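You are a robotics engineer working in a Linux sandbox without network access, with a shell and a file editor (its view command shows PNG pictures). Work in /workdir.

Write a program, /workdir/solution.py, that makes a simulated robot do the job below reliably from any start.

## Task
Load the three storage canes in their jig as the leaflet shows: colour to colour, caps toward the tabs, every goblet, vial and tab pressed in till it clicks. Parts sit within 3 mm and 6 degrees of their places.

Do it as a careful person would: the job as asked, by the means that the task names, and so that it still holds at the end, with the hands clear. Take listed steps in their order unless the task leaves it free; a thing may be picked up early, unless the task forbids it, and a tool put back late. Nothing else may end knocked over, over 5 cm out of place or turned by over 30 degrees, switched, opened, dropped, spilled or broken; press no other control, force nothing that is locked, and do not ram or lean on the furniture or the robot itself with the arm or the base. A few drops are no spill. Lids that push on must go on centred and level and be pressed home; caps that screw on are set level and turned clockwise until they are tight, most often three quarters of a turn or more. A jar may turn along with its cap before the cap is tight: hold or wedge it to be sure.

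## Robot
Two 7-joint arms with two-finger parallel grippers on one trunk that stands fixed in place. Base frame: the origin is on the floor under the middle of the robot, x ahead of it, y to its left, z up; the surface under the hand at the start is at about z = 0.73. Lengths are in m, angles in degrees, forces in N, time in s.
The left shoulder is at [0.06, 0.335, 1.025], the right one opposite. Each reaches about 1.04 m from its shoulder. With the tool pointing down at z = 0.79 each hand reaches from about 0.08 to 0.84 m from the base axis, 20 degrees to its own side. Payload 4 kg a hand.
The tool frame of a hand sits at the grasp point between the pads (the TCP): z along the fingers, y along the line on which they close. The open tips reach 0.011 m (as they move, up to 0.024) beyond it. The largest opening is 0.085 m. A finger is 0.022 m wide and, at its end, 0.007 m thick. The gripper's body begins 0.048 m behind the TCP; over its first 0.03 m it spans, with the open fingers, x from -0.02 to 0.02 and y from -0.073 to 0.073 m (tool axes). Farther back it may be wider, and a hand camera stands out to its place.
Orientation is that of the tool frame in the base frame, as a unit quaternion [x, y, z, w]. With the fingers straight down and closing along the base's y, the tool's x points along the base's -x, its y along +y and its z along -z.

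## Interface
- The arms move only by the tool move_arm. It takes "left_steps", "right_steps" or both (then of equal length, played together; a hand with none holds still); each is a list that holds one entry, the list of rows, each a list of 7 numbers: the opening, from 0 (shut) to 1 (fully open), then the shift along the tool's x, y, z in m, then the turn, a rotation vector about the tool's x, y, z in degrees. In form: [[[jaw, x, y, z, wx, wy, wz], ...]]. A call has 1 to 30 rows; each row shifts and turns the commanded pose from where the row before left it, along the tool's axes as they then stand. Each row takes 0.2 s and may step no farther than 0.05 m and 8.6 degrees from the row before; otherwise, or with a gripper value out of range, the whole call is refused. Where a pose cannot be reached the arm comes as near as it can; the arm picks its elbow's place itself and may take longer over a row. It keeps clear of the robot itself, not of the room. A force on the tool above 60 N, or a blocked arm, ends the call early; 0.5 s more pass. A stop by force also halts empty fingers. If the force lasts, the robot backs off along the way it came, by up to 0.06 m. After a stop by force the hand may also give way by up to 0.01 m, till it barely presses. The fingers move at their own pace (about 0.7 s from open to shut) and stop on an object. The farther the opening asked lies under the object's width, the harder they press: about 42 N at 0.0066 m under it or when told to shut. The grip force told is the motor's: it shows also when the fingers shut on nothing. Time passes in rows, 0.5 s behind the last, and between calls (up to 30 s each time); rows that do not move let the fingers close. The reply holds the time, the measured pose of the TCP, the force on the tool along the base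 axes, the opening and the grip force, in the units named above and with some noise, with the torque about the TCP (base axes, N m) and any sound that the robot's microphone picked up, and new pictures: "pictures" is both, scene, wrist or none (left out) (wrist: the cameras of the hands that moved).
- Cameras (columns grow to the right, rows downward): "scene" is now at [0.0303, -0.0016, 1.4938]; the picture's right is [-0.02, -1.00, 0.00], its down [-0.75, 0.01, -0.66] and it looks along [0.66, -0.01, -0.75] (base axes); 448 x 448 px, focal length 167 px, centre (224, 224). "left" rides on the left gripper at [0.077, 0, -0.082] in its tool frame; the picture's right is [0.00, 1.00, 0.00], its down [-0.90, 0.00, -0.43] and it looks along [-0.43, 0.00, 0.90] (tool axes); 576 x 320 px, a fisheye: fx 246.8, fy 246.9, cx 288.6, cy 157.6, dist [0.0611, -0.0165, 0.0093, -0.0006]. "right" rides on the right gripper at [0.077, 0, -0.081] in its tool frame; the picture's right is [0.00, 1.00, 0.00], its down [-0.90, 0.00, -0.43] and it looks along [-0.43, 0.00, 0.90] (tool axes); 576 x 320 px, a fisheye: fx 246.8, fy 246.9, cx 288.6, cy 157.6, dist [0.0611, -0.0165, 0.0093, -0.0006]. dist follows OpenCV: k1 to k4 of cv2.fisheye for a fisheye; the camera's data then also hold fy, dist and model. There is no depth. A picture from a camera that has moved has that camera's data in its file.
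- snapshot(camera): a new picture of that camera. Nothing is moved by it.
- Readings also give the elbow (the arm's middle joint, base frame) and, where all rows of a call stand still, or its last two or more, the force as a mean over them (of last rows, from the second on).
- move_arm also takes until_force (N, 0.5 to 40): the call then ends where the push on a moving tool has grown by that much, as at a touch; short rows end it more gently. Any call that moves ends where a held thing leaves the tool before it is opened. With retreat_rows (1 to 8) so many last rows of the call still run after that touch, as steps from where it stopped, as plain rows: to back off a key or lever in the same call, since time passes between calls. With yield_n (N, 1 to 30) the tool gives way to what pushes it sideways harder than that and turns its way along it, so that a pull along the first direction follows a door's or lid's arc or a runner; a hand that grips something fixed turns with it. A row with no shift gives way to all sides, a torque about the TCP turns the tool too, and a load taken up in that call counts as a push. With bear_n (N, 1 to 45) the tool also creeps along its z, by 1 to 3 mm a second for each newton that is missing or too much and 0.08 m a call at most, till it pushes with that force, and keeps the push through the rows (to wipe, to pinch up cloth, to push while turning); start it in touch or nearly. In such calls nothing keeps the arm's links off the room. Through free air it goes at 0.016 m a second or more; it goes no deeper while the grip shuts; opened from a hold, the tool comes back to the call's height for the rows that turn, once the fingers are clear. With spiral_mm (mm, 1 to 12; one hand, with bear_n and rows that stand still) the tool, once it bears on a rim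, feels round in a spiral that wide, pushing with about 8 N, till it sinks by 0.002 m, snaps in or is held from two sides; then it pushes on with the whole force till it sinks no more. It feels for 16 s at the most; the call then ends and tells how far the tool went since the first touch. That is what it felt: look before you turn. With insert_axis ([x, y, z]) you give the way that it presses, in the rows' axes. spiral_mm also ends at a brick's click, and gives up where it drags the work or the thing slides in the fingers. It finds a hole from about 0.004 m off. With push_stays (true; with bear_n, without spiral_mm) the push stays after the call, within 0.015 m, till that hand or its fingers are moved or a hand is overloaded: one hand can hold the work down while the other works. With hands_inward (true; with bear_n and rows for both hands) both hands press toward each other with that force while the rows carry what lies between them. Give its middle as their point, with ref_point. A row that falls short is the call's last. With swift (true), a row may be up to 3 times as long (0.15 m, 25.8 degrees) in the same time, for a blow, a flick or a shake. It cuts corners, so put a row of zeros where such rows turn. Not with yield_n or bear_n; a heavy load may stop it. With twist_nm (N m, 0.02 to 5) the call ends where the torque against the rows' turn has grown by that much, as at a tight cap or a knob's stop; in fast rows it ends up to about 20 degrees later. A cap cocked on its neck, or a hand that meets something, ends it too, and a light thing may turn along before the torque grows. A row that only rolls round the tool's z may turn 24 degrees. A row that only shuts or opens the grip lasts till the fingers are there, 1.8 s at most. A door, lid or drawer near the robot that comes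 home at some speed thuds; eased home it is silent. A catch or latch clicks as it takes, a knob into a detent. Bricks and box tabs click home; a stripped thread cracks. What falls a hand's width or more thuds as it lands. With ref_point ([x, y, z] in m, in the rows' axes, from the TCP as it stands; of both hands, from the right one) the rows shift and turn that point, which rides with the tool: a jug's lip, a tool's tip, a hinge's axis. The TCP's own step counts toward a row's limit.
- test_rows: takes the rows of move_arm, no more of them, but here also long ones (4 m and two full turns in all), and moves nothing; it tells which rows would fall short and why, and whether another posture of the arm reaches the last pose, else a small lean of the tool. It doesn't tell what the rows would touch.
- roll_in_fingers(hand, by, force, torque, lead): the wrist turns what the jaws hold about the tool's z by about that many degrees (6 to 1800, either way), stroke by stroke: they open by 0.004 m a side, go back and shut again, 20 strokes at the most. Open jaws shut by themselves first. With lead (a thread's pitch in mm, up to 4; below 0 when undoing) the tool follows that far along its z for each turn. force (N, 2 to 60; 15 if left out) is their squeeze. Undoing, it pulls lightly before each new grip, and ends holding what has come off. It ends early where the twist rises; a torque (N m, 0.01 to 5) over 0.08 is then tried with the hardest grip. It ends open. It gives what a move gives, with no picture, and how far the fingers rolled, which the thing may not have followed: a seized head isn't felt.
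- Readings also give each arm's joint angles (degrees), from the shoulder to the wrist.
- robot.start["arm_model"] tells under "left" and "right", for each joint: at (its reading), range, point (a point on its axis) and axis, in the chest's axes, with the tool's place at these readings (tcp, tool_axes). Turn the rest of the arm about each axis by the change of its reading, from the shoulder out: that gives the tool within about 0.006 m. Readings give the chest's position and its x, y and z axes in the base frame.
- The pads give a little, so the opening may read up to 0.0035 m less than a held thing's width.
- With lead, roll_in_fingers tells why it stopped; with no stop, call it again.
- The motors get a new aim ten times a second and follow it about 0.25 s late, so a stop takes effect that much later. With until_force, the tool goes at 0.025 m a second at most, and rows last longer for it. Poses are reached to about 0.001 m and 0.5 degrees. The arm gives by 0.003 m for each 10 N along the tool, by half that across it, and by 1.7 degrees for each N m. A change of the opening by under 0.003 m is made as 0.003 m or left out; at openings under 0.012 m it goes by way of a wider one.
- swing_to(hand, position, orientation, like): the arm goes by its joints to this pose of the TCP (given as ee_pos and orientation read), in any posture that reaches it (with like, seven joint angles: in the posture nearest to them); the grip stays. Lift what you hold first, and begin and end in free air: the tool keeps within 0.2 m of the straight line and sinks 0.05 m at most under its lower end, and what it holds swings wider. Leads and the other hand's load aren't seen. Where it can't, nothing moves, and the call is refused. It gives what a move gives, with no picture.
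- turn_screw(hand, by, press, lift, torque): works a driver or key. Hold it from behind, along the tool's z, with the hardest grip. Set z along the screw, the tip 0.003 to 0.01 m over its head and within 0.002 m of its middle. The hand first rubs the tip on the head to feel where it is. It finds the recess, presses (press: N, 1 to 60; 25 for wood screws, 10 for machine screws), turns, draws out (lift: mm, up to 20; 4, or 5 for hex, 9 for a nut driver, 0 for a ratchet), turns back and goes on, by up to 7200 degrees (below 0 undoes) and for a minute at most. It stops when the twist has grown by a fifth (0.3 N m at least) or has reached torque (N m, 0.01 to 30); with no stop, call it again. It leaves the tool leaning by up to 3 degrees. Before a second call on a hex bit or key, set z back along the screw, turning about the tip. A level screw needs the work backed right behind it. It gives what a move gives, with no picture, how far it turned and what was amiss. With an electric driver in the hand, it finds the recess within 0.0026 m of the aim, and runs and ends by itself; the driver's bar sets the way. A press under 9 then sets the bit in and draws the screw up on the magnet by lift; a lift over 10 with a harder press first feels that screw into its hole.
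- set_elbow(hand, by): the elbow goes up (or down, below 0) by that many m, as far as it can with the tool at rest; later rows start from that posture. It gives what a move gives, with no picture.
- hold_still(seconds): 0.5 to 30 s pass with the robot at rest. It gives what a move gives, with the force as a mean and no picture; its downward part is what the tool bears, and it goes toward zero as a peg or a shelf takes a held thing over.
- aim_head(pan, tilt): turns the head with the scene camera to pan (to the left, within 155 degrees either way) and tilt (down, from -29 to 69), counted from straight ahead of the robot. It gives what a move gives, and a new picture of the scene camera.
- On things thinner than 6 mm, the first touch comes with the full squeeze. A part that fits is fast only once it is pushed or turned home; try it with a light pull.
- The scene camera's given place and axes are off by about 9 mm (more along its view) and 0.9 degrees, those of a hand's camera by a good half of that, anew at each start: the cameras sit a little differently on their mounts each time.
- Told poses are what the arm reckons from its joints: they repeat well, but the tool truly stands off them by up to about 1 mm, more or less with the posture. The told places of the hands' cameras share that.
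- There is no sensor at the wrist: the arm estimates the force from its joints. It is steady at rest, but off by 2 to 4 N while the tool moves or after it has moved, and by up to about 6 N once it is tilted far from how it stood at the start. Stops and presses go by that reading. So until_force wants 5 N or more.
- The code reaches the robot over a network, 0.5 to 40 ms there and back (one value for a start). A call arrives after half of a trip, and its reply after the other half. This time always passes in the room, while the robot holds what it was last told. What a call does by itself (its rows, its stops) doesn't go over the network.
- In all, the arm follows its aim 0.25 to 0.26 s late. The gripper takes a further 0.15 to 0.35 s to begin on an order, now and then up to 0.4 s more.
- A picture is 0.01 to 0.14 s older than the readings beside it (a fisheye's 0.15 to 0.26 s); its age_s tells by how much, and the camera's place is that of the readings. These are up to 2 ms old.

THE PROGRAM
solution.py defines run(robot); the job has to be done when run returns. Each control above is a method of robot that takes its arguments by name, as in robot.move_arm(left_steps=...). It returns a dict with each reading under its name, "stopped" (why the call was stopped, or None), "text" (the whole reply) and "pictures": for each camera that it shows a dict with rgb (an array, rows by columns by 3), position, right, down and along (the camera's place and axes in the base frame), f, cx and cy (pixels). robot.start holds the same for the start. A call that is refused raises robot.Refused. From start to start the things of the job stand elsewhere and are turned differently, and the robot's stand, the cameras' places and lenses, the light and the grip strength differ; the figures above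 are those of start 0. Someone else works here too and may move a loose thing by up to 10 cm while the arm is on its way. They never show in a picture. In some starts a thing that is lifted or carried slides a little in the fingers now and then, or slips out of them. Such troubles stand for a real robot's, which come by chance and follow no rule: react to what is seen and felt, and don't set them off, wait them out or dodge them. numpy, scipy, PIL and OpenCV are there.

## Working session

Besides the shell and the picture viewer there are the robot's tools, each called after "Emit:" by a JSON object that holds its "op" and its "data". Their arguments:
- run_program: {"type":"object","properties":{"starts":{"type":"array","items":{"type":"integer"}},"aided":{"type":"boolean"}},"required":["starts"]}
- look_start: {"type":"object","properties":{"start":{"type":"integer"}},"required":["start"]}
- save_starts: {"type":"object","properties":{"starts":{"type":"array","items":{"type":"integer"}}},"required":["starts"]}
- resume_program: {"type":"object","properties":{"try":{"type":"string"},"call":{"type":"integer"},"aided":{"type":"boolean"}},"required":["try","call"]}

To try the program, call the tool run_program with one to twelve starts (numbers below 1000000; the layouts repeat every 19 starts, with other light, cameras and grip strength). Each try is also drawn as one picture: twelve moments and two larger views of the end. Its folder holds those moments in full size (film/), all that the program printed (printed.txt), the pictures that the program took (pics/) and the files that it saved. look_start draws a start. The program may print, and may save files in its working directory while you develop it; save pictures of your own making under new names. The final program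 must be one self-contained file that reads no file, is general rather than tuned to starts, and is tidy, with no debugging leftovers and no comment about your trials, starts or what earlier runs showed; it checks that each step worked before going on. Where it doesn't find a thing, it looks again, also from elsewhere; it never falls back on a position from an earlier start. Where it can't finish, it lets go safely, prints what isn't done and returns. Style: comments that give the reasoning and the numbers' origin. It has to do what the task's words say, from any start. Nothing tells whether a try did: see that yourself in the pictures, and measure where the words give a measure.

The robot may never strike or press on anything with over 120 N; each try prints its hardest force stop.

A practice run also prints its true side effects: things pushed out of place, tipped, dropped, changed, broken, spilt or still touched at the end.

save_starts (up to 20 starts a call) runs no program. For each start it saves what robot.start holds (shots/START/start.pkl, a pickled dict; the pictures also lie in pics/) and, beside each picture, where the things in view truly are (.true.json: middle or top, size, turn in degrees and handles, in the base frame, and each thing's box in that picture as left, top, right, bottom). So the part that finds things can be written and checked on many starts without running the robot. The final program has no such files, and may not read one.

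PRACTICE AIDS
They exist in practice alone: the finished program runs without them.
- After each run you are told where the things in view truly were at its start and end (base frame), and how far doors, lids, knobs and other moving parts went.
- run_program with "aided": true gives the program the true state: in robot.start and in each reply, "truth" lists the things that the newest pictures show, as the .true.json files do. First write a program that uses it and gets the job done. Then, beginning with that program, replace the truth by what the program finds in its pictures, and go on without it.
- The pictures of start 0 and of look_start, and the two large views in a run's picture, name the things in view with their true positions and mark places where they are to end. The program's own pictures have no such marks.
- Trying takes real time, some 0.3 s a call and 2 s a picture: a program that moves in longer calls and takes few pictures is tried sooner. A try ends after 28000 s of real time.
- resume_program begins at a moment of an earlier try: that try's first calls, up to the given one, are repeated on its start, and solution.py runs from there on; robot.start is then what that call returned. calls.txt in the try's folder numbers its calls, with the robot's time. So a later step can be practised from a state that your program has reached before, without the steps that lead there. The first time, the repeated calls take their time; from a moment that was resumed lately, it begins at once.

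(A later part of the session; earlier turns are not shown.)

```bash
cd /workdir && cat dev/src/g_grasps.py
```

```text
# ---------------------------------------------------------------- planning grasps
# Costs are rough marks for the risk of a move: 0 for a grasp in the open, 4 for a second handling.

PAD = 11 * MM               # half a finger's width
LEAST_GAP = 0.8 * MM        # about the error of a fitted pose
RELEASE = 10 * MM           # by which the jaws open to let a seated part go


class Obstacles:
    """A scene as a hand from above meets it: all below a thing counts as that thing."""

    def __init__(self, scene):
        self.planes, boxes = [], []
        for shape, frame in scene:
            for solid in shape.solids:
                planes, corners = solid.planes @ inverse(frame), apply(frame, solid.corners)
                planes = planes[planes[:, 2] > -0.3]
                # A gap above a surface counts threefold: a touch from above is felt and harmless.
                self.planes.append(planes * (1 + 2 * planes[:, 2:3] ** 4))
                boxes.append((corners.min(0) - Z, corners.max(0)))
        self.low, self.high = np.array(boxes).transpose(1, 0, 2)

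    def clearance(self, points, limit=5 * MM):
        """How near each row of points comes to anything, up to a limit."""
        flat = points.reshape(-1, 3)
        gaps = np.full(len(flat), limit)
        low, high = self.low - limit, self.high + limit
        for k in np.flatnonzero(((low < flat.max(0)) & (high > flat.min(0))).all(1)):
            near = np.flatnonzero(flat[:, 2] < high[k, 2])
            for axis in (0, 1):
                near = near[(flat[near, axis] > low[k, axis]) & (flat[near, axis] < high[k, axis])]
            depth = (self.planes[k][:, :3] @ flat[near].T + self.planes[k][:, 3:]).max(0)
            gaps[near] = np.minimum(gaps[near], depth)
        return gaps.reshape(points.shape[:-1]).min(-1)

    def cost(self, points):
        gap = self.clearance(points)
        return np.where(gap < LEAST_GAP, np.inf, 3 * ramp(gap, 4 * MM, LEAST_GAP) ** 2)


@functools.lru_cache(maxsize=None)
def finger_sweep(width, opening):
    """Points in the tool's frame on the undersides of all that the fingers cross as they shut."""
    inner, outer, across = width / 2, opening / 2, np.linspace(-PAD, PAD, 9)
    points = [(x, y, 0) for x in across for y in np.linspace(inner, outer + 7.2 * MM, 7)]
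    points += [(x, outer + y * MM, -6.3 * MM) for x in across for y in (10.5, 13.5)]
    points += [(x, y, z * MM) for x in (-PAD, PAD) for z in (-6.3, -13, -21, -30)
               for y in np.linspace(inner, outer + 13.5 * MM, 5)]
    points = np.array(points) + fingertip(width) * Z
    return np.vstack([points, points * (1, -1, 1)])


def hand_body(opening):
    """Points of the hand behind its pads."""
    points = hand_points(round(opening / MM))
    return points[points[:, 2] < -12 * MM]


# A way to pinch a part, in its frame and in mm: a pose between the two contacts with y along the
# closing line and z pointing into the part; the part's width there; points that the pads should
# cover and how many make a full hold; the pads' shifts along x and depths along z to try; its
# cost; whether the part can be seated when held so.
Pinch = collections.namedtuple("Pinch", "frame width contacts full offsets dips cost seats")
# The tool's pose as the jaws start to shut, and its pose in the part's frame once they have.
Grasp = collections.namedtuple("Grasp", "cost tool grip width opening seats")


def pinch_frame(point, closing, down):
    return pose(np.array(point) * MM, np.column_stack([np.cross(closing, down), closing, down]))


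def patch(xs, zs):
    return np.array([(x, 0, z) for x in xs for z in zs]) * MM


def lowest(up, *axes):
    """Of some axes and their opposites, the one that points down most."""
    return max([sign * axis for axis in axes for sign in (1, -1)], key=lambda axis: -axis @ up)


def tube_pinches(part, up):
    half = round(part.shape.corners[:, 0].max() / MM)
    offsets = np.linspace(-half, half, 15).round()
    level = unit(np.cross(up, X))
    down = np.cross(level, X)
    for roll in (0, 10, -10, 20, -20, 30, -30):
        yield Pinch(turn(X, roll) @ pinch_frame((0, 0, 0), level, down), 2 * RADIUS,
                    patch(range(-half, half + 1), [0]), 19, offsets, (4.5, 3, 1.8),
                    (roll / 22) ** 2, True)
    if part.kind == "vial":     # it also fits between the jaws end to end, up to 25 degrees askew
        for skew in (0, 8, -8, 16, -16, 25, -25):
            c, s = math.cos(math.radians(skew)), math.sin(math.radians(skew))
            spots = np.array([-1, 1]) * (half * abs(s) - RADIUS * c) if skew else range(-4, 5, 2)
            yield Pinch(pinch_frame((0, 0, 0), c * X + s * level, down),
                        round(2 * half * c + 2 * RADIUS * abs(s)), patch(spots, [0]), len(spots),
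                        range(-10, 11, 2), (4.5, 3, 1.8), 1 + (skew / 25) ** 2, False)


def tab_pinches(part, up):
    for k, closing in enumerate(np.eye(3)):
        frame = pinch_frame((0, 0, 0), closing, lowest(up, *np.delete(np.eye(3), k, 0)))
        face = (np.abs(frame[:3, [0, 2]]).T @ TAB_SIZE - 2) / 2
        yield Pinch(frame, TAB_SIZE[k], patch(*(np.linspace(-h, h, 5) for h in face)), 14,
                    range(-10, 11, 2), (5, 3.5, 2, 0, -2), 0, k == 1)


def cane_pinches(part, up):
    """Across a pair of clips, or along a clip: held so, the cane can be rolled upright."""
    for x in CLIPS[1:]:
        cost = (x / 65) ** 2        # the cane's weight twists a grip away from its middle
        yield Pinch(pinch_frame((x, 0, 6.4), Y, lowest(up, Z)), 16.4,
                    patch((-4, 0, 4), range(-6, 7, 2)), 15, (0, 5, -5), (7, 5, 2, -1, -2.5), cost, True)
        for down in (-Z, Y, -Y):
            frame = pinch_frame((x, 0, 6.4), X, down)
            clips = np.array([(x, y, z) for y in (-7.5, 7.5) for z in np.arange(0.5, 13, 1.5)]) * MM
            yield Pinch(frame, 10, apply(inverse(frame), clips), 10, range(-15, 16, 3),
                        (7, 4, 2, 0, -3), cost + 0.3, True)


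PINCHES = {"cane": cane_pinches, "goblet": tube_pinches, "vial": tube_pinches, "tab": tab_pinches}
SKEWS = {"cane": (), "goblet": (22, -22, 45, -45), "vial": (22, -22, 45, -45), "tab": (14, -14, 28, -28)}
# The room left beside a part for either finger, in mm, and its cost.
SLACKS = np.array([(6, 6, 0), (4, 4, 0.2), (2.5, 2.5, 0.8), (1.3, 1.3, 2.2), (2, 6, 1), (6, 2, 1),
                   (1.2, 4, 2), (4, 1.2, 2), (1.2, 10, 2.5), (10, 1.2, 2.5)])


def skewed(frame, skew):
    """A pose turned about the upright line through its origin."""
    return laid(frame[:3, 3], skew) @ pose(axes=frame[:3, :3])


def grasps_at(part, pinch, lean, skew, obstacles):
    """The grasps along one pinch at one lean and skew that hold the part and leave the fingers free."""
    width, tilt, frame = pinch.width * MM, turn(Y, lean), skewed(part.frame, skew)
    askew = math.radians(abs(skew))
    openings = width / math.cos(askew) + 2 * PAD * math.tan(askew) + SLACKS[:, :2].sum(1) * MM
    asides = np.outer(SLACKS[:, 0] - SLACKS[:, 1], Y) * MM / 2
    sweeps = np.array([finger_sweep(width, opening) for opening in openings]) + asides[:, None]
    held = []
    for offset, dip in itertools.product([0] if skew else pinch.offsets, pinch.dips):
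        # The pads' lowest corner goes as deep as the dip.
        tips = pose((offset * MM, 0, dip * MM - PAD * abs(tilt[2, 0]))) @ tilt
        x, _, z = apply(inverse(tips), pinch.contacts).T
        hold = min(1, ramp(np.minimum(PAD - np.abs(x), -z), 0, 3 * MM).sum() / pinch.full)
        if hold > 0.2:
            held.append((5 * (1 - hold) ** 2 + (offset / 40) ** 2, pinch.seats and hold > 0.5 and not skew,
                         pinch.frame @ tips @ pose(-fingertip(width) * Z)))
    if not held:
        return
    costs = obstacles.cost(np.array([apply(frame @ grip, sweeps) for *_, grip in held]))
    for (cost, seats, grip), options in zip(held, costs + SLACKS[:, 2]):
        k = options.argmin()
        tool = frame @ grip @ pose(asides[k])
        # A grasp like one that has failed is likely to fail again.
        cost += options[k] + sum(3 for failed in part.failures
                                 if abs(failed[:3, 1] @ tool[:3, 1]) > 0.97
                                 and np.linalg.norm(failed[:3, 3] - tool[:3, 3]) < 7 * MM)
        if cost < np.inf:
            for flip in (np.eye(4), turn(Z, 180)):
                yield Grasp(cost, tool @ flip, grip @ flip, width, openings[k], seats)


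def free_grasps(part, obstacles):
    """All grasps of a part as it lies, the cheapest first; dear ones are worked out on demand.

    With room round it, a part can also be taken askew: it turns into line as the jaws shut.
    """
    skews = [0] + [skew for skew in SKEWS[part.kind] if obstacles.clearance(
        apply(skewed(part.frame, skew), part.shape.skin) + 2 * MM * Z) > 0]
    groups, waiting = [], []
    for pinch, lean, skew in itertools.product(PINCHES[part.kind](part, part.frame[2, :3]),
                                               range(-50, 51, 10), skews):
        axes = (part.frame @ pinch.frame @ turn(Y, lean))[:3, :3]
        slant = angle_between(axes[:, 2], -Z)
        if slant < 52 and abs(axes[2, 1]) < 0.65 and (not skew or pinch.width < 20):
            cost = pinch.cost + (slant / 45) ** 2 + (3 + abs(skew) / 30 if skew else 0)
            groups.append((cost, pinch, lean, skew))
    for least, *way in [*sorted(groups, key=lambda group: group[0]), [np.inf]]:
        waiting.sort(key=lambda grasp: -grasp.cost)
        while waiting and waiting[-1].cost <= least:
            yield waiting.pop()
        if way:
            waiting += [grasp._replace(cost=grasp.cost + least) for grasp in grasps_at(part, *way, obstacles)]


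def load_of(part, grasp):
    """A held part's corners in the tool's frame."""
    return apply(inverse(grasp.grip), part.shape.corners)


def backed_off(tool, distance=0.03):
    return tool @ pose(-distance * Z)


def wrist_cost(side, start, tool):
    """The cost of rolling the wrist from an angle to where a pose needs it: 9 s for a half turn."""
    joints = joints_for(side, tool, 15)
    return (0, start) if joints is None else (abs(joints[6] - start) / 225, joints[6])


def free_spots(origin, scene, part):
    """Free places on the bench before the jig, within reach of both arms; the roomiest first."""
    grid = level_grid((-0.26, -0.16), (-0.11, 0.21), 0.02, 0).reshape(-1, 3) + origin
    things = np.vstack([apply(frame, shape.skin) for shape, frame in scene
                        if shape not in (BENCH, FURNITURE, ODDMENTS)])
    length = part.shape.corners[:, 0].max()
    line = np.outer(np.linspace(-length, length, 25), Y)
    room = cKDTree(things[:, :2]).query((grid[:, None] + line)[..., :2])[0].min(1)
    merit = np.minimum(room, 0.06) - 0.1 * np.linalg.norm(grid[:, :2] - (0.45, -0.03), axis=1)
    spots = []
    for k in np.argsort(-merit):
        if room[k] > 0.02 and all(np.linalg.norm(grid[k, :2] - spot) > 0.05 for spot in spots):
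            spots.append(grid[k, :2])
    return spots[:3]


# A handling: who takes a part how, and the part's pose when it is let go, in its seat or not.
Plan = collections.namedtuple("Plan", "cost side grasp end seated")
# The tool's poses at the start and finish of a drag, and the part's pose after it.
Drag = collections.namedtuple("Drag", "cost side start finish end")


class Planner:
    """Plans one handling of a part: into its seat if it can be, else to a better place.

    Without a seat, the part is only to be put out of the way.
    """

    def __init__(self, room, scene, part, seat):
        self.room, self.obstacles, self.part, self.seat = room, Obstacles(scene), part, seat
        self.spots = free_spots(room.origin, scene, part)
        self.out_of_reach = set()

    def reaches(self, side, tool, opening, load=NO_LOAD):
        """Whether an arm can go down to a pose from above, with the rest of the hand free."""
        key = side, *tool[:3, 1:3].round(1).flat, *tool[:3, 3].round(2)
        if key not in self.out_of_reach:
            room, points = self.room, riding_points(opening, load)
            if (room.posture(side, tool, points, margin=3 * MM) is not None
                    and all(room.posture(side, room.hover_over(low, opening), points) is not None
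                            for low in (tool, backed_off(tool)))
                    and self.obstacles.clearance(apply(tool, hand_body(opening))) > 4 * MM):
                return True
            self.out_of_reach.add(key)
        return False

    def into_seat(self, side, grasp):
        """The cost and the part's pose for seating it, or None. A tube may go in at any roll."""
        if self.seat is None or not grasp.seats:
            return None
        ends = [self.seat, self.seat @ turn(Z, 180)] if self.part.kind == "tab" else [self.seat]
        if self.part.kind in ("goblet", "vial"):
            level = -math.degrees(math.atan(grasp.grip[2, 1] / (grasp.grip[1, 1] + 1e-9)))
            level += 180 * ((turn(X, level) @ grasp.grip)[2, 2] > 0)
            ends = [self.seat @ turn(X, level + roll) for roll in (0, 7, -7, 14, -14)]
        for end in ends:
            tool = end @ grasp.grip
            slant = angle_between(tool[:3, 2], -Z)
            if slant < (36 if self.part.kind == "cane" else 23):
                cost = self.obstacles.cost(apply(tool, finger_sweep(grasp.width, grasp.width + RELEASE)))
                if cost < np.inf and self.reaches(side, tool, grasp.width + RELEASE,
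                                                  load_of(self.part, grasp)):
                    return cost + (slant / 18) ** 2, end
        return None

    def tipped(self):
        """Orientations to let the part go in, each with the cost of what is then still to do.

        A hand leans 55 degrees at most. From 20 degrees short of a face, a tab or cane drops onto
        that face; one that lies upside down gets there by way of its side.
        """
        axes = pose(axes=self.part.frame[:3, :3])
        if self.part.kind in ("goblet", "vial"):
            level = laid((0, 0, 0), heading(axes[:3, 0])) @ inverse(along((0, 0, 0), axes[:3, 0])) @ axes
            return [(level @ turn(X, roll), abs(roll) / 30) for roll in (0, 10, -10, 20, -20)]
        off = angle_between(axes[:3, 2], Z)
        upright = turn(unit(np.cross(axes[:3, 2], Z)), off) @ axes
        if off > 150:
            upright = laid((0, 0, 0), heading(axes[:3, 0]))
        pivots = [X] if self.part.kind == "cane" else [X, Y]
        rolls = [(0, 0), (8, 0.3), (15, 0.5), (20, 0.8)]
        if off > 115:
            rolls += [(90, 4), (98, 4.3), (105, 4.5), (112, 5)]
        ways = [(upright @ turn(pivot, sign * roll), cost)
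                for roll, cost in rolls for pivot in pivots for sign in (1, -1)]
        return ways + [(axes, 5 + 4 * (off > 115))] * (off > 20)

    def onto_bench(self, side, grasp):
        """The cost and the part's pose for laying it on a free spot, turned for its next handling."""
        part = self.part
        sweep = apply(grasp.grip, finger_sweep(grasp.width, grasp.opening))
        for axes, cost in self.tipped:
            slant = angle_between(axes[:3, :3] @ grasp.grip[:3, 2], -Z)
            rest = -(part.shape.corners @ axes[2, :3]).min()
            fall = max(0, -(sweep @ axes[2, :3]).min() - rest + 0.5 * MM)     # if the fingers land first
            if fall > 3 * MM or slant > 55.5:
                continue
            # Lengthwise like the seats; a tab that is still to be tipped with its label to the right.
            lying = part.kind == "tab" and 45 < angle_between(axes[:3, 2], Z) < 135
            now = heading(axes[:3, 2 if lying else 0])
            extras = (0, 180) if part.kind == "cane" else (0, 45, -45, 180, 90, -90)
            for extra, spot in itertools.product(extras, self.spots):
                end = laid((*spot, BENCH_Z + rest + fall), -90 + extra - now) @ axes
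                if self.reaches(side, end @ grasp.grip, grasp.opening, load_of(part, grasp)):
                    awkward = 0 if part.kind == "tab" and not lying else abs(extra) / 90
                    return 4 + cost + fall / MM / 2 + awkward + (slant / 70) ** 2, end
        return None

    def best(self, arms):
        """The cheapest plan, or None; of two arms, the first is preferred."""
        best = Plan(np.inf, None, None, None, False)
        upright = self.part.kind in ("goblet", "vial") or self.part.frame[2, 2] > 0.1
        least = 0 if self.seat is not None and upright else 4
        for grasp in free_grasps(self.part, self.obstacles):
            if grasp.cost + least >= best.cost:
                break
            for rank, arm in enumerate(arms):
                cost, wrist = wrist_cost(arm.side, arm.joints[6], grasp.tool)
                cost += grasp.cost + 0.7 * rank
                if cost + least >= best.cost or not self.reaches(arm.side, grasp.tool, grasp.opening):
                    continue
                result = self.into_seat(arm.side, grasp)
                seated = result is not None
                if not seated and cost + 4 < best.cost:
                    result = self.onto_bench(arm.side, grasp)
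                if result:
                    cost += result[0] + wrist_cost(arm.side, wrist, result[1] @ grasp.grip)[0]
                    if cost < best.cost:
                        best = Plan(cost, arm.side, grasp, result[1], seated)
        return best if best.grasp else None

    def stroke(self, spot, travel, yaw, sides):
        """An arm that can press shut fingertips on the part and move them, and their two poses."""
        skin = apply(self.part.frame, self.part.shape.skin)
        top = skin[np.linalg.norm((skin - spot)[:, :2], axis=1) < 1.3 * PAD, 2].max()
        way = np.outer(np.linspace(0, 1, 2 + int(np.linalg.norm(travel) / 0.008)), travel)
        for quarter, side in itertools.product((90, -90, 0, 180), sides):
            start = laid((*spot[:2], top + fingertip(0.0)), yaw + quarter) @ DOWN
            ends = start, shifted(start, travel)
            if (self.obstacles.clearance(way[:, None] + apply(start, finger_sweep(0.0, 0.0))).min() > LEAST_GAP
                    and all(self.reaches(side, tool, 0.0) for tool in ends)):
                return side, *ends
        return None

    def drag(self, sides):
        """For a part hemmed in: the best way to press on its top and move it to a free grasp.

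        A tube that is moved sideways rolls, and so goes half as far as the fingers.
        """
        part, best = self.part, None
        yaw = heading(part.frame[:3, 1]) - 90
        skin = apply(part.frame, part.shape.skin)
        for x, y in ((0, 7), (0, -7), (0, 10), (0, -10), (0, 15), (0, -15),
                     (15, 0), (-15, 0), (30, 0), (-30, 0)):
            shift = apply(turn(Z, yaw), np.array([x, y, 0]) * MM)
            # Raised a little, the part is clear of what it lies on, and meets only what bars its way.
            if min(self.obstacles.clearance(skin + share * shift + 2 * MM * Z) for share in (0.5, 1)) < 0:
                continue
            moved = Part(part.kind, part.colour, shifted(part.frame, shift))
            grasp = next(free_grasps(moved, self.obstacles), None)
            cost = math.hypot(x, y) / 10 + (x != 0) + (grasp.cost if grasp else np.inf)
            if cost < (best.cost if best else np.inf):
                lead = shift / 2 * (part.kind in ("goblet", "vial") and y != 0)
                spots = np.outer((0, 0.35, -0.35, 0.7, -0.7), part.shape.corners[:, 0].max() * X)
                strokes = (self.stroke(spot - lead, shift + 2 * lead, yaw, sides)
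                           for spot in apply(part.frame, spots))
                best = next((Drag(cost, *stroke, moved.frame) for stroke in strokes if stroke), best)
        return best

    def out_of_groove(self, jig, sides):
        """For a part between two rails: a drag by its leading end to the edge of the plate.

        The end blocks leave a tube 6 mm of play, so that end is first rolled toward the middle.
        """
        local = inverse(jig) @ self.part.frame
        skin, (x, y, _) = apply(local, self.part.shape.skin) / MM, local[:3, 3] / MM
        if self.part.kind == "cane" or abs(x) > 160 or abs(y) > 40:
            return None
        groove = math.copysign(RAIL_Y[GREEN] / 2, y)
        for end in np.array([1, -1]) * math.copysign(1, x):
            ahead = end * skin[:, 0]
            front = skin[ahead > ahead.max() - 16].mean(0)
            # Till a pad's width of it is past the blocks, or its middle is at the plate's edge.
            length = min(185 - ahead.max(), 166 - end * x)
            way = [(end * step, groove + side, PLATE_TOP + 2) for side in (-5, 5)
                   for step in np.arange(ahead.max(), ahead.max() + length, 2)]
            if length < 10 or self.obstacles.clearance(apply(jig, np.array(way) * MM)) < 0:
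                continue
            aside = math.copysign(3, front[1] - groove) * (abs(front[1] - groove) > 4)
            travel = jig[:3, :3] @ (-2 * aside * Y if aside else end * length * X) * MM
            stroke = self.stroke(apply(jig, np.array([front[0], groove + aside, 0]) * MM), travel,
                                 heading(jig[:3, 0]), sides)
            if stroke:
                return Drag(8, *stroke, shifted(self.part.frame, travel / (2 if aside else 1)))
        return None
```

```bash
cd /workdir && cat dev/src/h_bench.py
```

```text
# ---------------------------------------------------------------- keeping track of the bench

# A place to fill: its part's kind and colour, and the part's x and z on the cane in mm.
Seat = collections.namedtuple("Seat", "kind colour x z")
# The leaflet's steps; within one, the order is free.
STEPS = [[Seat("cane", colour, 0, 0) for colour in COLOURS],
         [Seat("goblet", colour, -87.8, 8.2) for colour in COLOURS],
         *([Seat("vial", colour, x, 8.2) for x in (-10, 42, 94)] for colour in COLOURS),
         [Seat("tab", colour, 131, 10.5) for colour in COLOURS]]
SEATS = [seat for step in STEPS for seat in step]

# Points to look at (x, y from the jig's middle) and the hand's yaw. The jig is seen with the
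# hand turned three ways, which tells the camera's own errors from the jig's place.
JIG_STATIONS = {"right": [(0, -0.02, 90), (0, 0.12, 90), (0, 0, 180), (0, 0.02, -90), (0, -0.12, -90)],
                "left": [(0, 0.02, 90), (0, 0.15, 90), (0, 0.08, 180), (0, 0.12, -90)]}
BENCH_STATIONS = {"right": [(0.13, 0.06), (0.13, -0.08), (0.14, -0.22), (0.2, -0.35),
                            (-0.16, -0.35), (-0.16, -0.22), (-0.16, -0.08), (-0.16, 0.06)],
                  "left": [(0.14, 0.2), (0.2, 0.34), (0.14, 0.48),
                           (-0.16, 0.48), (-0.16, 0.34), (-0.16, 0.2)]}
INSPECTION = [(0.03, 0.1), (-0.03, 0.05), (0.03, 0), (-0.03, -0.05), (0.03, -0.1), (-0.03, -0.13)]
CLOSE = 0.17        # the camera's height for a close look: 0.7 mm a pixel, the fingertips 65 mm up
# How far the jig may seem off from another posture of the arm, in mm and degrees. Its height is
# left alone: blur makes coloured things look larger, and so about 1 mm nearer.
POSTURE_SPREAD = spread((1.5, 1.5, 0.01), (0.01, 0.01, 0.3))


def cane_of(seat):
    return Seat("cane", seat.colour, 0, 0)


class Bench:
    """What is known of the bench, and the looking that keeps it up to date."""

    def __init__(self, robot):
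        self.robot = robot
        self.arms = {side: Arm(robot, side) for side in ("right", "left")}
        self.working = self.jig = self.room = None
        self.fixed, self.fixtures = [], {}      # the furniture; the poses of the jig and the trays
        self.loose, self.seated = [], {}

    def scene(self, without=None):
        parts = [*self.loose, *self.seated.values()]
        return [*self.fixed, *self.fixtures.items(), *(part.item for part in parts if part is not without)]

    def seat_pose(self, seat):
        return self.jig @ pose(np.array([seat.x, RAIL_Y[seat.colour], RAIL_TOP + seat.z]) * MM)

    def is_open(self, seat):
        """Whether a seat is still to be filled, and can be: a part's seat needs its cane."""
        return seat not in self.seated and (seat.kind == "cane" or cane_of(seat) in self.seated)

    def on_jig(self, part):
        """Whether a part reaches over the jig's plate, to where fingers will have to work."""
        local = apply(inverse(self.jig) @ part.frame, part.shape.skin)
        return bool((np.abs(local[:, :2]) < (165 * MM, 70 * MM)).all(1).any())

    def both(self, first=None):
        """The two arms; the working one first, if no other side is given."""
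        first = first or self.working
        return self.arms[first], self.arms[other_side(first)]

    def park(self, side):
        return self.arms[side].travel(self.room, PARKED[side])

    def take(self, side):
        """An arm to work with; the other one is parked out of its way first."""
        if self.working != side:
            self.park(other_side(side))
            self.working = side
        return self.arms[side]

    def viewpoint(self, side, target, yaw, distance):
        """A tool pose that has a point in the clear middle of its picture, or None.

        The point lies 15 degrees off the fingers' direction, seen from the camera at
        (77, 0, -82) mm. Out of reach, the hand leans toward its shoulder or the open bench.
        """
        upright = turn(Z, yaw) @ DOWN @ pose((0.27 * distance - 0.077, 0, 0.082 - distance))
        for lean in (0, 10, 20, 30, 40):
            for toward in (SHOULDER[side], self.jig[:3, 3] - 0.2 * X):
                tool = pose(target) @ turn(unit(np.cross(Z, toward - target)), lean) @ upright
                tool = shifted(tool, Z * 0.7 * distance * (1 - math.cos(math.radians(lean))))
                if self.room.posture(side, tool, riding_points(FULL_OPENING), True) is not None:
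                    return tool
        return None

    def pictures(self, side, tools):
        arm = self.take(side)
        return [arm.look() for tool in tools if tool is not None and arm.travel(self.room, tool)]

    def look_at(self, side, stations, distance):
        return self.pictures(side, [self.viewpoint(side, self.jig[:3, 3] + (x, y, 0), yaw, distance)
                                    for x, y, yaw in stations])

    def set_jig(self, jig):
        self.jig, self.room, self.fixtures[JIG] = jig, Room(jig), jig
        self.fixed = [(shape, pose(jig[:3, 3])) for shape in (FURNITURE, BENCH, ODDMENTS)]

    def locate_jig(self):
        """Finds the jig roughly, if need be from higher up. Tells whether it is found."""
        views = [View(self.robot.start["pictures"][side], arm.camera, arm.width)
                 for side, arm in self.arms.items()]
        for offset in (0.08 * Z, 0.06 * X, None):
            jig = find_jig(views)
            if jig is not None:
                self.set_jig(jig)
                return True
            if offset is not None:
                for arm in self.arms.values():
                    arm.move_by(offset, until_force=10)
                views = [arm.look() for arm in self.arms.values()]
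        return False

    def calibrate(self, side):
        """Fits one camera to the jig; the right arm's reckoning is the common one. Gives the views."""
        arm = self.arms[side]
        for distance in (0.22, 0.25, 0.19):
            views = self.look_at(side, JIG_STATIONS[side], distance)
            jig = calibrate(arm.camera, self.jig, views) if views else None
            if jig is not None:
                if side == "right":
                    self.set_jig(jig)
                else:
                    arm.camera.base = self.jig @ inverse(jig)
                    arm.aim = arm.camera.base @ arm.aim
                return views
        return None

    def survey(self, first=False):
        """Looks over the whole bench and finds all loose parts and trays anew."""
        views = []
        for side in self.arms:
            near = self.calibrate(side) if first else self.look_at(side, JIG_STATIONS[side], 0.22)
            if near is None:
                return False
            views += near + self.look_at(side, [(x, y, -90) for x, y in BENCH_STATIONS[side]], 0.27)
        wanted = collections.Counter(seat[:2] for seat in SEATS if seat not in self.seated)
        low, high = self.jig[:2, 3] + BENCH_LOW, self.jig[:2, 3] + BENCH_HIGH
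        self.loose, self.fixtures = [], {JIG: self.jig}
        self.loose = find_parts(views, low, high, self.scene(), wanted)
        # A part that lies loose in its seat has its cane's colour behind it and is easily missed.
        for seat in filter(self.is_open, SEATS):
            if wanted[seat[:2]] > sum((part.kind, part.colour) == seat[:2] for part in self.loose):
                part, place = Part(seat.kind, seat.colour), self.seat_pose(seat)
                part.frame, quality = fit(part.shape, place, nearest_views(views, place, 5),
                                          spread(3, 3), self.scene())
                if quality > 0.6 and not any(overlap(part, other) for other in self.loose):
                    self.loose.append(part)
        self.fixtures.update(find_trays(views, low, high, self.scene()))
        return True

    def close_views(self, side, part, yaw):
        """Three close pictures round a part, at about a yaw; along it if it is a cane."""
        def tools(yaw):
            if part.kind == "cane":
                targets = apply(part.frame, np.array([(-90, 30, 0), (0, -30, 0), (90, 30, 0)]) * MM)
            else:
                aside = 95 if part.kind == "tab" else 65    # a tab's sides tell where its label is
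                targets = apply(laid(part.frame[:3, 3], yaw),
                                np.array([(25, aside, 0), (-45, 0, 0), (25, -aside, 0)]) * MM)
            return [self.viewpoint(side, target, yaw, CLOSE) for target in targets]

        def leaning(tools):
            return sum(90 if tool is None else angle_between(tool[:3, 2], -Z) for tool in tools)

        choice = tools(yaw)
        if leaning(choice) > 35:
            choice = min([choice, *map(tools, (-90, 90, 180, 0))], key=leaning)
        return self.pictures(side, choice)

    def refit(self, part, views):
        """Fits a part to close views, or finds it anew in them. Tells whether it is there."""
        if not views:
            return False
        scene = self.scene(part)
        frame, quality = best_fit(part, part.frame, views, scene)
        if quality < 0.6:
            middle, reach = part.frame[:2, 3], 0.16 + part.shape.corners[:, 0].max()
            for found in find_parts(views, middle - reach, middle + reach, scene,
                                    {(part.kind, part.colour): 1}):
                if found.quality > quality:
                    frame, quality = found.frame, found.quality
        if quality > TRUE_FIT:
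            part.frame, part.quality = frame, quality
        return quality > TRUE_FIT

    def examine(self, side, part, yaw):
        """Measures a part and what lies round it from close by. Tells whether it is there."""
        before = part.frame
        views = self.close_views(side, part, yaw)
        if not self.refit(part, views):
            return False
        if distance_between(before, part.frame) > 0.03:     # seen only from the side so far
            views = self.close_views(side, part, yaw)
            if not self.refit(part, views):
                return False

        def near(shape, frame):
            return shape.depth(apply(inverse(frame) @ part.frame, part.shape.corners)).min() < 0.04

        for shape, frame in list(self.fixtures.items()):
            if near(shape, frame):
                start, sigma = (self.jig, POSTURE_SPREAD) if shape is JIG else (frame, TRAY_SPREAD)
                others = [item for item in self.scene() if item[0] is not shape]
                frame, quality = fit(shape, start, views, sigma, others)
                if quality > 0.3:
                    self.fixtures[shape] = frame
        for other in self.loose:
            if other is not part and near(*other.item):
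                frame, quality = fit(*other.item, views, ROUGH[other.kind], self.scene(other))
                if quality > TRUE_FIT:
                    other.frame = frame
        return True

    def search(self, side, part):
        """Looks for a part that is not where it was: round that place, then all over the bench."""
        targets = part.frame[:3, 3] + np.array([(1, 1, 0), (1, -1, 0), (-1, -1, 0), (-1, 1, 0)]) * 0.07
        targets[:, 2] = BENCH_Z
        if not self.refit(part, self.pictures(side, [self.viewpoint(side, target, -90, 0.25)
                                                     for target in targets])):
            self.survey()

    def sits(self, seat, views):
        """Whether views show a seat's part in it, within the task's 3 mm and 6 degrees.

        Pictures tell heights only to some 3 mm, so these count by half. A part that has clicked
        is held in place by its clips, and is allowed 2 mm more for the pictures' error.
        """
        part, place = self.seated[seat], self.seat_pose(seat)
        frame, quality = fit(part.shape, place, views, spread(2, 2), self.scene(part))
        ends = np.outer((-1, 1), part.shape.corners[:, 0].max() * X)
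        miss = np.linalg.norm((apply(frame, ends) - apply(place, ends)) * (1, 1, 0.5), axis=1).max()
        log("sits", part, "q%.2f miss %.1f" % (quality, miss / MM), es(inverse(place) @ frame))
        return (quality > TRUE_FIT and miss < (3 if seat.kind == "cane" else 5) * MM
                and (seat.kind != "cane" or turn_between(frame, place) < 6))

    def inspect(self):
        """Looks at the jig and takes the parts that don't sit right, seen twice, for loose again.

        A cane is hidden by what is clicked into it, but sits if that does.
        """
        loaded = {seat.colour for seat in self.seated if seat.kind != "cane"}
        doubtful = [seat for seat in self.seated if seat.kind != "cane" or seat.colour not in loaded]
        for yaw in (-90, 90):
            views = self.look_at("right", [(x, y, yaw) for x, y in INSPECTION if doubtful], CLOSE)
            doubtful = [seat for seat in doubtful
                        if not self.sits(seat, nearest_views(views, self.seat_pose(seat), 6))]
        self.loose += [self.seated.pop(seat) for seat in doubtful]
```

```bash
cd /workdir && cat dev/src/i_job.py
```

```text
# ---------------------------------------------------------------- handling the parts

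TOUCH = 7           # N that end a guarded move; the force estimate wanders by 4 N in motion
GRIP_PUSH = 35      # N through the grip at most; mostly the part slides in the fingers before that
TIP_PUSH = 48       # N with the fingertips: push fits take up to 45 N, the arm stops at 60 N
# A held part may slide along the pads and turn between them, and do nothing else (tool's axes).
IN_HAND = spread((3, 0.5, 2), (0.7, 4, 0.7))
TAB_IN_HAND = spread((2, 0.5, 1), 0.5)      # too little of a held tab shows to measure its turn
CANE_PLAY = spread((0.7, 0.3, 0.01), (0.01, 0.01, 0.15))    # of a cane in its two pockets
# Places to try round a measured seat: a tab's slot finds the blade from 0.9 mm off at most.
AIMS = np.array([(0, 0, 0), (-1, 0, 0), (1, 0, 0), (-2, 0, 0), (2, 0, 0), (0, -1, 0), (0, 1, 0)]) * MM
TAB_BIAS = 0.35 * MM    # a held tab lies about this much farther from the camera than it looks


def yaw_of(tool):
    return heading(-tool[:3, 0])


class Loader:
    """Works through the leaflet, one handling at a time, each planned from fresh pictures."""

    def __init__(self, bench):
        self.bench = bench
        self.tries = collections.Counter()

    def planner(self, part, seat):
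        place = None if seat is None else self.bench.seat_pose(seat)
        return Planner(self.bench.room, self.bench.scene(part), part, place)

    def holds(self, arm, grasp):
        """The opening reads up to 3.5 mm under a held part's width."""
        return -5 * MM < arm.width - grasp.width < 2.5 * MM

    def rise(self, arm, load=NO_LOAD):
        return arm.move(self.bench.room.hover_over(arm.aim, arm.width, load), step=0.01)

    def go_over(self, arm, tool, load=NO_LOAD):
        room = self.bench.room
        return arm.travel(room, room.hover_over(tool, arm.width, load), load)

    def pick(self, arm, part, grasp):
        """Takes a part and lifts it. Gives the grasp as it was made, or None with the hand empty."""
        arm.set_jaw(grasp.opening)
        if not self.go_over(arm, backed_off(grasp.tool)):
            part.failures.append(grasp.tool)
            return None
        if arm.move(backed_off(grasp.tool), step=0.005, until_force=TOUCH + 2):
            # A last look shows whether the part is still there, and takes out this posture's error.
            frame, quality = fit(*part.item, [arm.look()], spread(1, 1), self.bench.scene(part))
            tool = frame @ inverse(part.frame) @ grasp.tool
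            log("last look", "%.2f" % quality, es(inverse(grasp.tool) @ tool))
            if quality > 0.3 and distance_between(tool, grasp.tool) < 3 * MM:
                arm.move(backed_off(tool, 0.025))
                untouched = arm.move(tool, step=0.004, until_force=TOUCH)
                if distance_between(arm.tool, tool) < (2.5 if untouched else 1.5) * MM:
                    arm.set_jaw(0)
                    grasp = grasp._replace(grip=grasp.grip @ inverse(tool) @ arm.tool)
                    if (self.holds(arm, grasp) and arm.move_by(0.015 * Z, step=0.003, until_force=30)
                            and self.rise(arm, load_of(part, grasp)) and self.holds(arm, grasp)):
                        return grasp
                    if arm.width > 3 * MM and distance_between(arm.tool, tool) > 5 * MM:
                        arm.move(tool, step=0.004, until_force=TOUCH)   # held askew: back down with it
                    arm.set_jaw(max(grasp.opening, arm.width + 4 * MM))
                arm.move(backed_off(arm.aim, 0.02))
        part.failures.append(grasp.tool)
        self.rise(arm)
        return None

    def let_go(self, arm, opening):
        arm.set_jaw(opening)
        arm.move(backed_off(arm.aim, 0.02), step=0.005)
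        self.rise(arm)

    def lower(self, arm, tool):
        """Goes down to a pose or a touch, the last 15 mm slowly. Gives the height that is left."""
        if arm.move(shifted(tool, 0.015 * Z), step=0.005, until_force=TOUCH + 2):
            arm.move(tool, step=0.002, until_force=TOUCH)
        return arm.tool[2, 3] - tool[2, 3]

    def set_down(self, arm, part, grasp, end):
        """Lowers a held part till it lands, at most 1 mm under a pose, and lets it go."""
        self.lower(arm, shifted(end @ grasp.grip, -1 * MM * Z))
        part.frame = settled(part, arm.tool @ inverse(grasp.grip))
        self.let_go(arm, grasp.width + RELEASE)

    def carry(self, arm, part, grasp, end):
        """Takes a held part to above a pose. Tells whether it is there, and still held."""
        return self.go_over(arm, end @ grasp.grip, load_of(part, grasp)) and self.holds(arm, grasp)

    def put_aside(self, arm, part, grasp):
        """Lays a held part on a free spot, else back where it was, else on whatever is below."""
        part.failures.append(grasp.tool)
        result = self.planner(part, None).onto_bench(arm.side, grasp)
        for end in (result[1], part.frame) if result else (part.frame,):
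            if self.holds(arm, grasp) and self.carry(arm, part, grasp, end):
                return self.set_down(arm, part, grasp, end)
        if not self.holds(arm, grasp):
            return self.lose(arm, part, grasp)
        return self.set_down(arm, part, grasp, settled(part, arm.tool @ inverse(grasp.grip)))

    def push(self, arm, limit, floor):
        """Pushes down in steps of some 4 N till a click, a limit in N or a floor; then eases off."""
        unloaded = arm.force
        for _ in range(20):
            load = arm.force - unloaded
            if arm.clicked or load[2] > limit or arm.tool[2, 3] < floor:
                break
            # The loaded arm also shoves sideways, which would cock the part; so it gives way there.
            arm.move_by(np.append(0.4 * load[:2], -2.5) * MM, rest=2)
        # The arm is a spring: at full load it would jump down as the fingers open.
        arm.move(blend(arm.aim, arm.tool, 2 / 3), rest=1)

    def press_home(self, arm, part):
        """Presses on a part that lies in its seat with the shut fingertips, till it clicks."""
        top = part.frame[:3, 3] + Z * (part.shape.corners[:, 2].max() + fingertip(0.0))
        tool = laid(top, yaw_of(arm.aim)) @ DOWN
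        arm.set_jaw(0)
        if arm.move(shifted(tool, 0.02 * Z)):
            arm.move(shifted(tool, 1.5 * MM * Z), step=0.003, until_force=TOUCH)
            if distance_between(arm.tool, tool) < 4.5 * MM:
                self.push(arm, TIP_PUSH, top[2] - 4 * MM)
        self.rise(arm)

    def measure_grip(self, part, grasp, views):
        """The tool's pose in a held part's frame as pictures show it, or None if they don't."""
        grips, sigma = [], TAB_IN_HAND if part.kind == "tab" else IN_HAND
        for view in views:
            held, quality = fit(part.shape, view.tool @ inverse(grasp.grip), [view], sigma,
                                self.bench.scene(part), (12, 8, 5, 3, 2), view.tool @ pose(0.02 * Z))
            grips.append((quality, inverse(held) @ view.tool))
            log("held", "%.2f" % quality, es(inverse(grasp.grip @ pose(0.02 * Z)) @ grips[-1][1] @ pose(0.02 * Z)))
        (worse, other), (quality, grip) = sorted(grips, key=lambda result: result[0])
        if worse > quality - 0.15:
            grip = blend(grip, other, 0.5)
        # A tab that has slid may have turned as well, so it is better taken anew.
        slid = part.kind == "tab" and distance_between(inverse(grip), inverse(grasp.grip)) > 1.5 * MM
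        return None if slid or quality < 0.3 else grip

    def measure_seat(self, part, seat, views):
        """The motion that takes a seat to where pictures show it: the jig's, then the cane's in it.

        A vial that is clicked into the cane shows its place along the rail better than the cane does.
        """
        bench, motion = self.bench, np.eye(4)
        carriers = [(JIG, bench.jig, POSTURE_SPREAD)]
        if seat.kind != "cane":
            mark = min((other for other in bench.seated if other.colour == seat.colour),
                       key=lambda other: (other.kind != "vial", other.kind != "cane", abs(other.x - seat.x)))
            carriers.append((*bench.seated[mark].item, CANE_PLAY))
        for shape, frame, sigma in carriers:
            others = [(other, motion @ place) for other, place in bench.scene(part) if other is not shape]
            seen, quality = fit(shape, motion @ frame, views, sigma, others, (6, 4, 3, 2),
                                bench.seat_pose(seat))
            if quality > 0.25:
                motion = seen @ inverse(frame)
            log("seat", "%.2f" % quality, es(inverse(bench.seat_pose(seat)) @ seen @ inverse(frame) @ bench.seat_pose(seat)))
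        return motion

    def line_up(self, arm, part, grasp, end, seat):
        """Measures the held part and its seat in the same pictures, so that most errors cancel.

        Beside the rail, the part has the bare plate behind it. Gives grip and end, or None.
        """
        views = []
        for aside in (23 * MM, -23 * MM):
            if not arm.move(shifted(end @ grasp.grip, 0.026 * Z + aside * self.bench.jig[:3, 1]),
                            step=0.012):
                return None
            views.append(arm.look())
        grip = self.measure_grip(part, grasp, views)
        if grip is None:
            return None
        fingers = apply(end @ grip, finger_sweep(grasp.width, grasp.width + RELEASE))
        if Obstacles(self.bench.scene(part)).clearance(fingers) < 0:    # it has slid too far
            return None
        for view in views:
            view.load = [(part.shape, view.tool @ inverse(grip))]
        return grip, self.measure_seat(part, seat, views) @ end

    def feel_in(self, arm, part, grasp, end):
        """Lowers a held part at places round its seat till it sinks in. Gives its pose, or None."""
        level = laid((0, 0, 0), heading((end @ grasp.grip)[:3, 0]))
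        short = (-0.5 if part.kind == "cane" else 1.5) * MM     # a cane goes in without a push
        for aim in apply(level, AIMS + (part.kind == "tab") * TAB_BIAS * X):
            tool = shifted(end @ grasp.grip, aim + short * Z)
            arm.move(shifted(tool, 0.025 * Z), step=0.012, rest=1)
            # A part that is out of line lands on a clip, blade or block, 7 mm too high or more.
            height = self.lower(arm, tool) + short
            log("landed", "%.1f" % (height / MM), np.round(aim / MM, 1), "yaw %.0f" % yaw_of(tool))
            if not self.holds(arm, grasp):
                break
            if height < 4 * MM:
                return shifted(end, aim)
            arm.move(shifted(tool, 0.025 * Z), step=0.005)
        return None

    def insert(self, arm, part, grasp, planned, seat):
        """Puts a held part into its seat; one that won't go in is put aside."""
        for _ in range(2):
            lined_up = self.line_up(arm, part, grasp, planned, seat) if self.holds(arm, grasp) else None
            if lined_up is None:
                break
            grasp, arm.sounds = grasp._replace(grip=lined_up[0]), ""
            end = self.feel_in(arm, part, grasp, lined_up[1])
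            if end is not None:
                return self.finish(arm, part, grasp, end, seat)
        self.rise(arm, load_of(part, grasp))
        self.put_aside(arm, part, grasp)
        if lined_up:    # something may lie in the seat, or its cane may have come out
            self.bench.inspect()
            self.bench.survey()
        return None

    def finish(self, arm, part, grasp, end, seat):
        """Presses a landed part in and lets it go. It counts as seated by its click, a cane by sight."""
        bench = self.bench
        if seat.kind != "cane":
            self.push(arm, GRIP_PUSH, (end @ grasp.grip)[2, 3] - 3 * MM)
        self.let_go(arm, grasp.width + RELEASE)
        part.frame = end
        if seat.kind != "cane" and not arm.clicked:
            self.press_home(arm, part)
        bench.loose.remove(part)
        bench.seated[seat], part.frame = part, bench.seat_pose(seat)
        if not (bench.sits(seat, bench.close_views(arm.side, part, yaw_of(arm.aim)))
                if seat.kind == "cane" else arm.clicked):
            bench.loose.append(bench.seated.pop(seat))

    def lose(self, arm, part, grasp):
        """A part has slipped out: the arm stops where that happens, so the search begins below it."""
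        part.frame = settled(part, arm.tool @ inverse(grasp.grip))
        if self.bench.on_jig(part):
            part.frame = shifted(part.frame, RAIL_TOP * MM * Z)
        self.rise(arm)
        self.bench.search(arm.side, part)

    def drag(self, part, drag):
        arm = self.bench.take(drag.side)
        arm.set_jaw(0)
        if self.go_over(arm, drag.start):
            arm.move(shifted(drag.start, 2 * MM * Z), step=0.005, until_force=TOUCH)
            if distance_between(arm.tool, drag.start) < 4 * MM:
                press = -1.5 * MM * Z   # some 5 N
                arm.move(shifted(drag.start, press), rest=1)
                arm.move(shifted(drag.finish, press), step=0.002, rest=2, until_force=20)
                arm.move_by(4 * MM * Z, step=0.001)
                part.frame, part.failures = drag.end, []
            self.rise(arm)

    def make_room(self, part, seat, risk):
        """Where no good grasp is free: moves a neighbour, or the part. Tells whether that helps."""
        bench, sides = self.bench, [arm.side for arm in self.bench.both()]
        without = {other: [item for item in bench.scene(part) if item[1] is not other.frame]
                   for other in bench.loose if other is not part}
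        for other, scene in without.items():
            if other.shape.depth(apply(inverse(other.frame) @ part.frame, part.shape.skin)).min() < 0.015:
                grasp = next(free_grasps(part, Obstacles(scene)), None)
                if grasp and grasp.cost < risk - 3 and self.planner(other, None).best(bench.both()):
                    self.handle(other, None, patient=False)
                    return True
        planner = self.planner(part, seat)
        drag = planner.drag(sides) or planner.out_of_groove(bench.jig, sides)
        if drag and drag.cost < risk - 1:
            self.drag(part, drag)
            return True
        for other, scene in without.items():    # one of them may bar the way out of a groove
            if not drag and risk > 9 and Planner(bench.room, scene, part, None).out_of_groove(bench.jig, sides):
                self.handle(other, None, patient=False)
                return True
        return False

    def handle(self, part, seat, patient=True):
        """One handling of a part: toward a seat, or without one out of the way."""
        bench = self.bench
        plan = self.planner(part, seat).best(bench.both())
        side = plan.side if plan else "left" if part.frame[1, 3] > 0.1 else "right"
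        # The arm that takes the part has to measure it itself, since each reckons a little differently.
        for arms in (bench.both(side), bench.both(side)[1:]):
            if not bench.examine(arms[0].side, part, yaw_of(plan.grasp.tool) if plan else -90):
                return bench.search(arms[0].side, part)
            plan = self.planner(part, seat).best(arms)
            if plan is None or plan.side == arms[0].side:
                break
        risk = plan.grasp.cost if plan else np.inf
        if (patient and risk > 5 and self.make_room(part, seat, risk)) or plan is None:
            return None
        arm = bench.take(plan.side)
        grasp = self.pick(arm, part, plan.grasp)
        if grasp is None:
            return None
        part.failures = []
        if not self.carry(arm, part, grasp, plan.end):
            return self.put_aside(arm, part, grasp)
        if plan.seated:
            return self.insert(arm, part, grasp, plan.end, seat)
        return self.set_down(arm, part, grasp, plan.end)

    def empty_hands(self):
        """Sets whatever a hand still holds down where it is, and lifts the hands clear."""
        for arm in self.bench.arms.values():
            arm.aim = arm.tool
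            if arm.jaw == 0 and arm.width > 3 * MM:
                self.lower(arm, shifted(arm.aim, Z * (BENCH_Z + fingertip(arm.width) - arm.aim[2, 3])))
                self.let_go(arm, arm.width + RELEASE)
            elif arm.side == self.bench.working:
                self.rise(arm)

    def next_handling(self):
        """The part to take next and its seat; a part of None has to be found first."""
        bench = self.bench
        for step in STEPS:
            seats = [seat for seat in step if bench.is_open(seat) and self.tries[seat] < 12]
            if not seats:
                continue
            wanted = {seat[:2] for seat in seats}
            for part in bench.loose:
                key = part.kind, part.colour
                if key not in wanted and self.tries[key] < 12 and bench.on_jig(part):
                    self.tries[key] += 1
                    return part, None
            # What lies on the jig goes first; then from left to right, so arms change but once.
            pairs = [(part, seat) for seat in seats for part in bench.loose
                     if (part.kind, part.colour) == seat[:2]]
            part, seat = min(pairs, default=(None, seats[0]), key=lambda pair: (
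                self.tries[pair[0]] // 4, not bench.on_jig(pair[0]), -round(pair[0].frame[1, 3], 2)))
            self.tries[seat] += 1 if part else 6
            self.tries[part] += 1
            return part, seat
        return None, None

    def load(self):
        """Fills all seats that can be filled, then checks them by sight and mends what is amiss."""
        for _ in range(3):
            part, seat = self.next_handling()
            while part or seat:
                if part:
                    self.handle(part, seat)
                else:
                    self.bench.survey()
                part, seat = self.next_handling()
            self.bench.inspect()
            if len(self.bench.seated) == len(SEATS):
                break
            self.tries.clear()
            self.bench.survey()


def settled(part, frame):
    """The pose in which a part that is let go comes to rest on the bench."""
    if part.kind in ("goblet", "vial"):
        frame = laid(frame[:3, 3], heading(frame[:3, 0]))
    else:
        down = frame[:3, :3] @ lowest(frame[2, :3], X, Y, Z)
        frame = pose(frame[:3, 3]) @ turn(unit(np.cross(down, -Z)), angle_between(down, -Z)) @ pose(axes=frame[:3, :3])
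    return shifted(frame, Z * (BENCH_Z - apply(frame, part.shape.corners)[:, 2].min()))


def run(robot):
    bench = Bench(robot)
    loader = Loader(bench)
    try:
        if bench.locate_jig() and bench.survey(first=True):
            loader.load()
        else:
            print("The jig was not found.")
    except robot.Refused as refusal:
        print(f"A move was refused: {refusal}")
        loader.empty_hands()
    if bench.working:
        bench.park(bench.working)
    for seat in SEATS:
        if seat not in bench.seated:
            print(f"Not done: the {COLOUR_NAME[seat.colour]} {seat.kind} at {seat.x:.0f} mm along its rail.")
```

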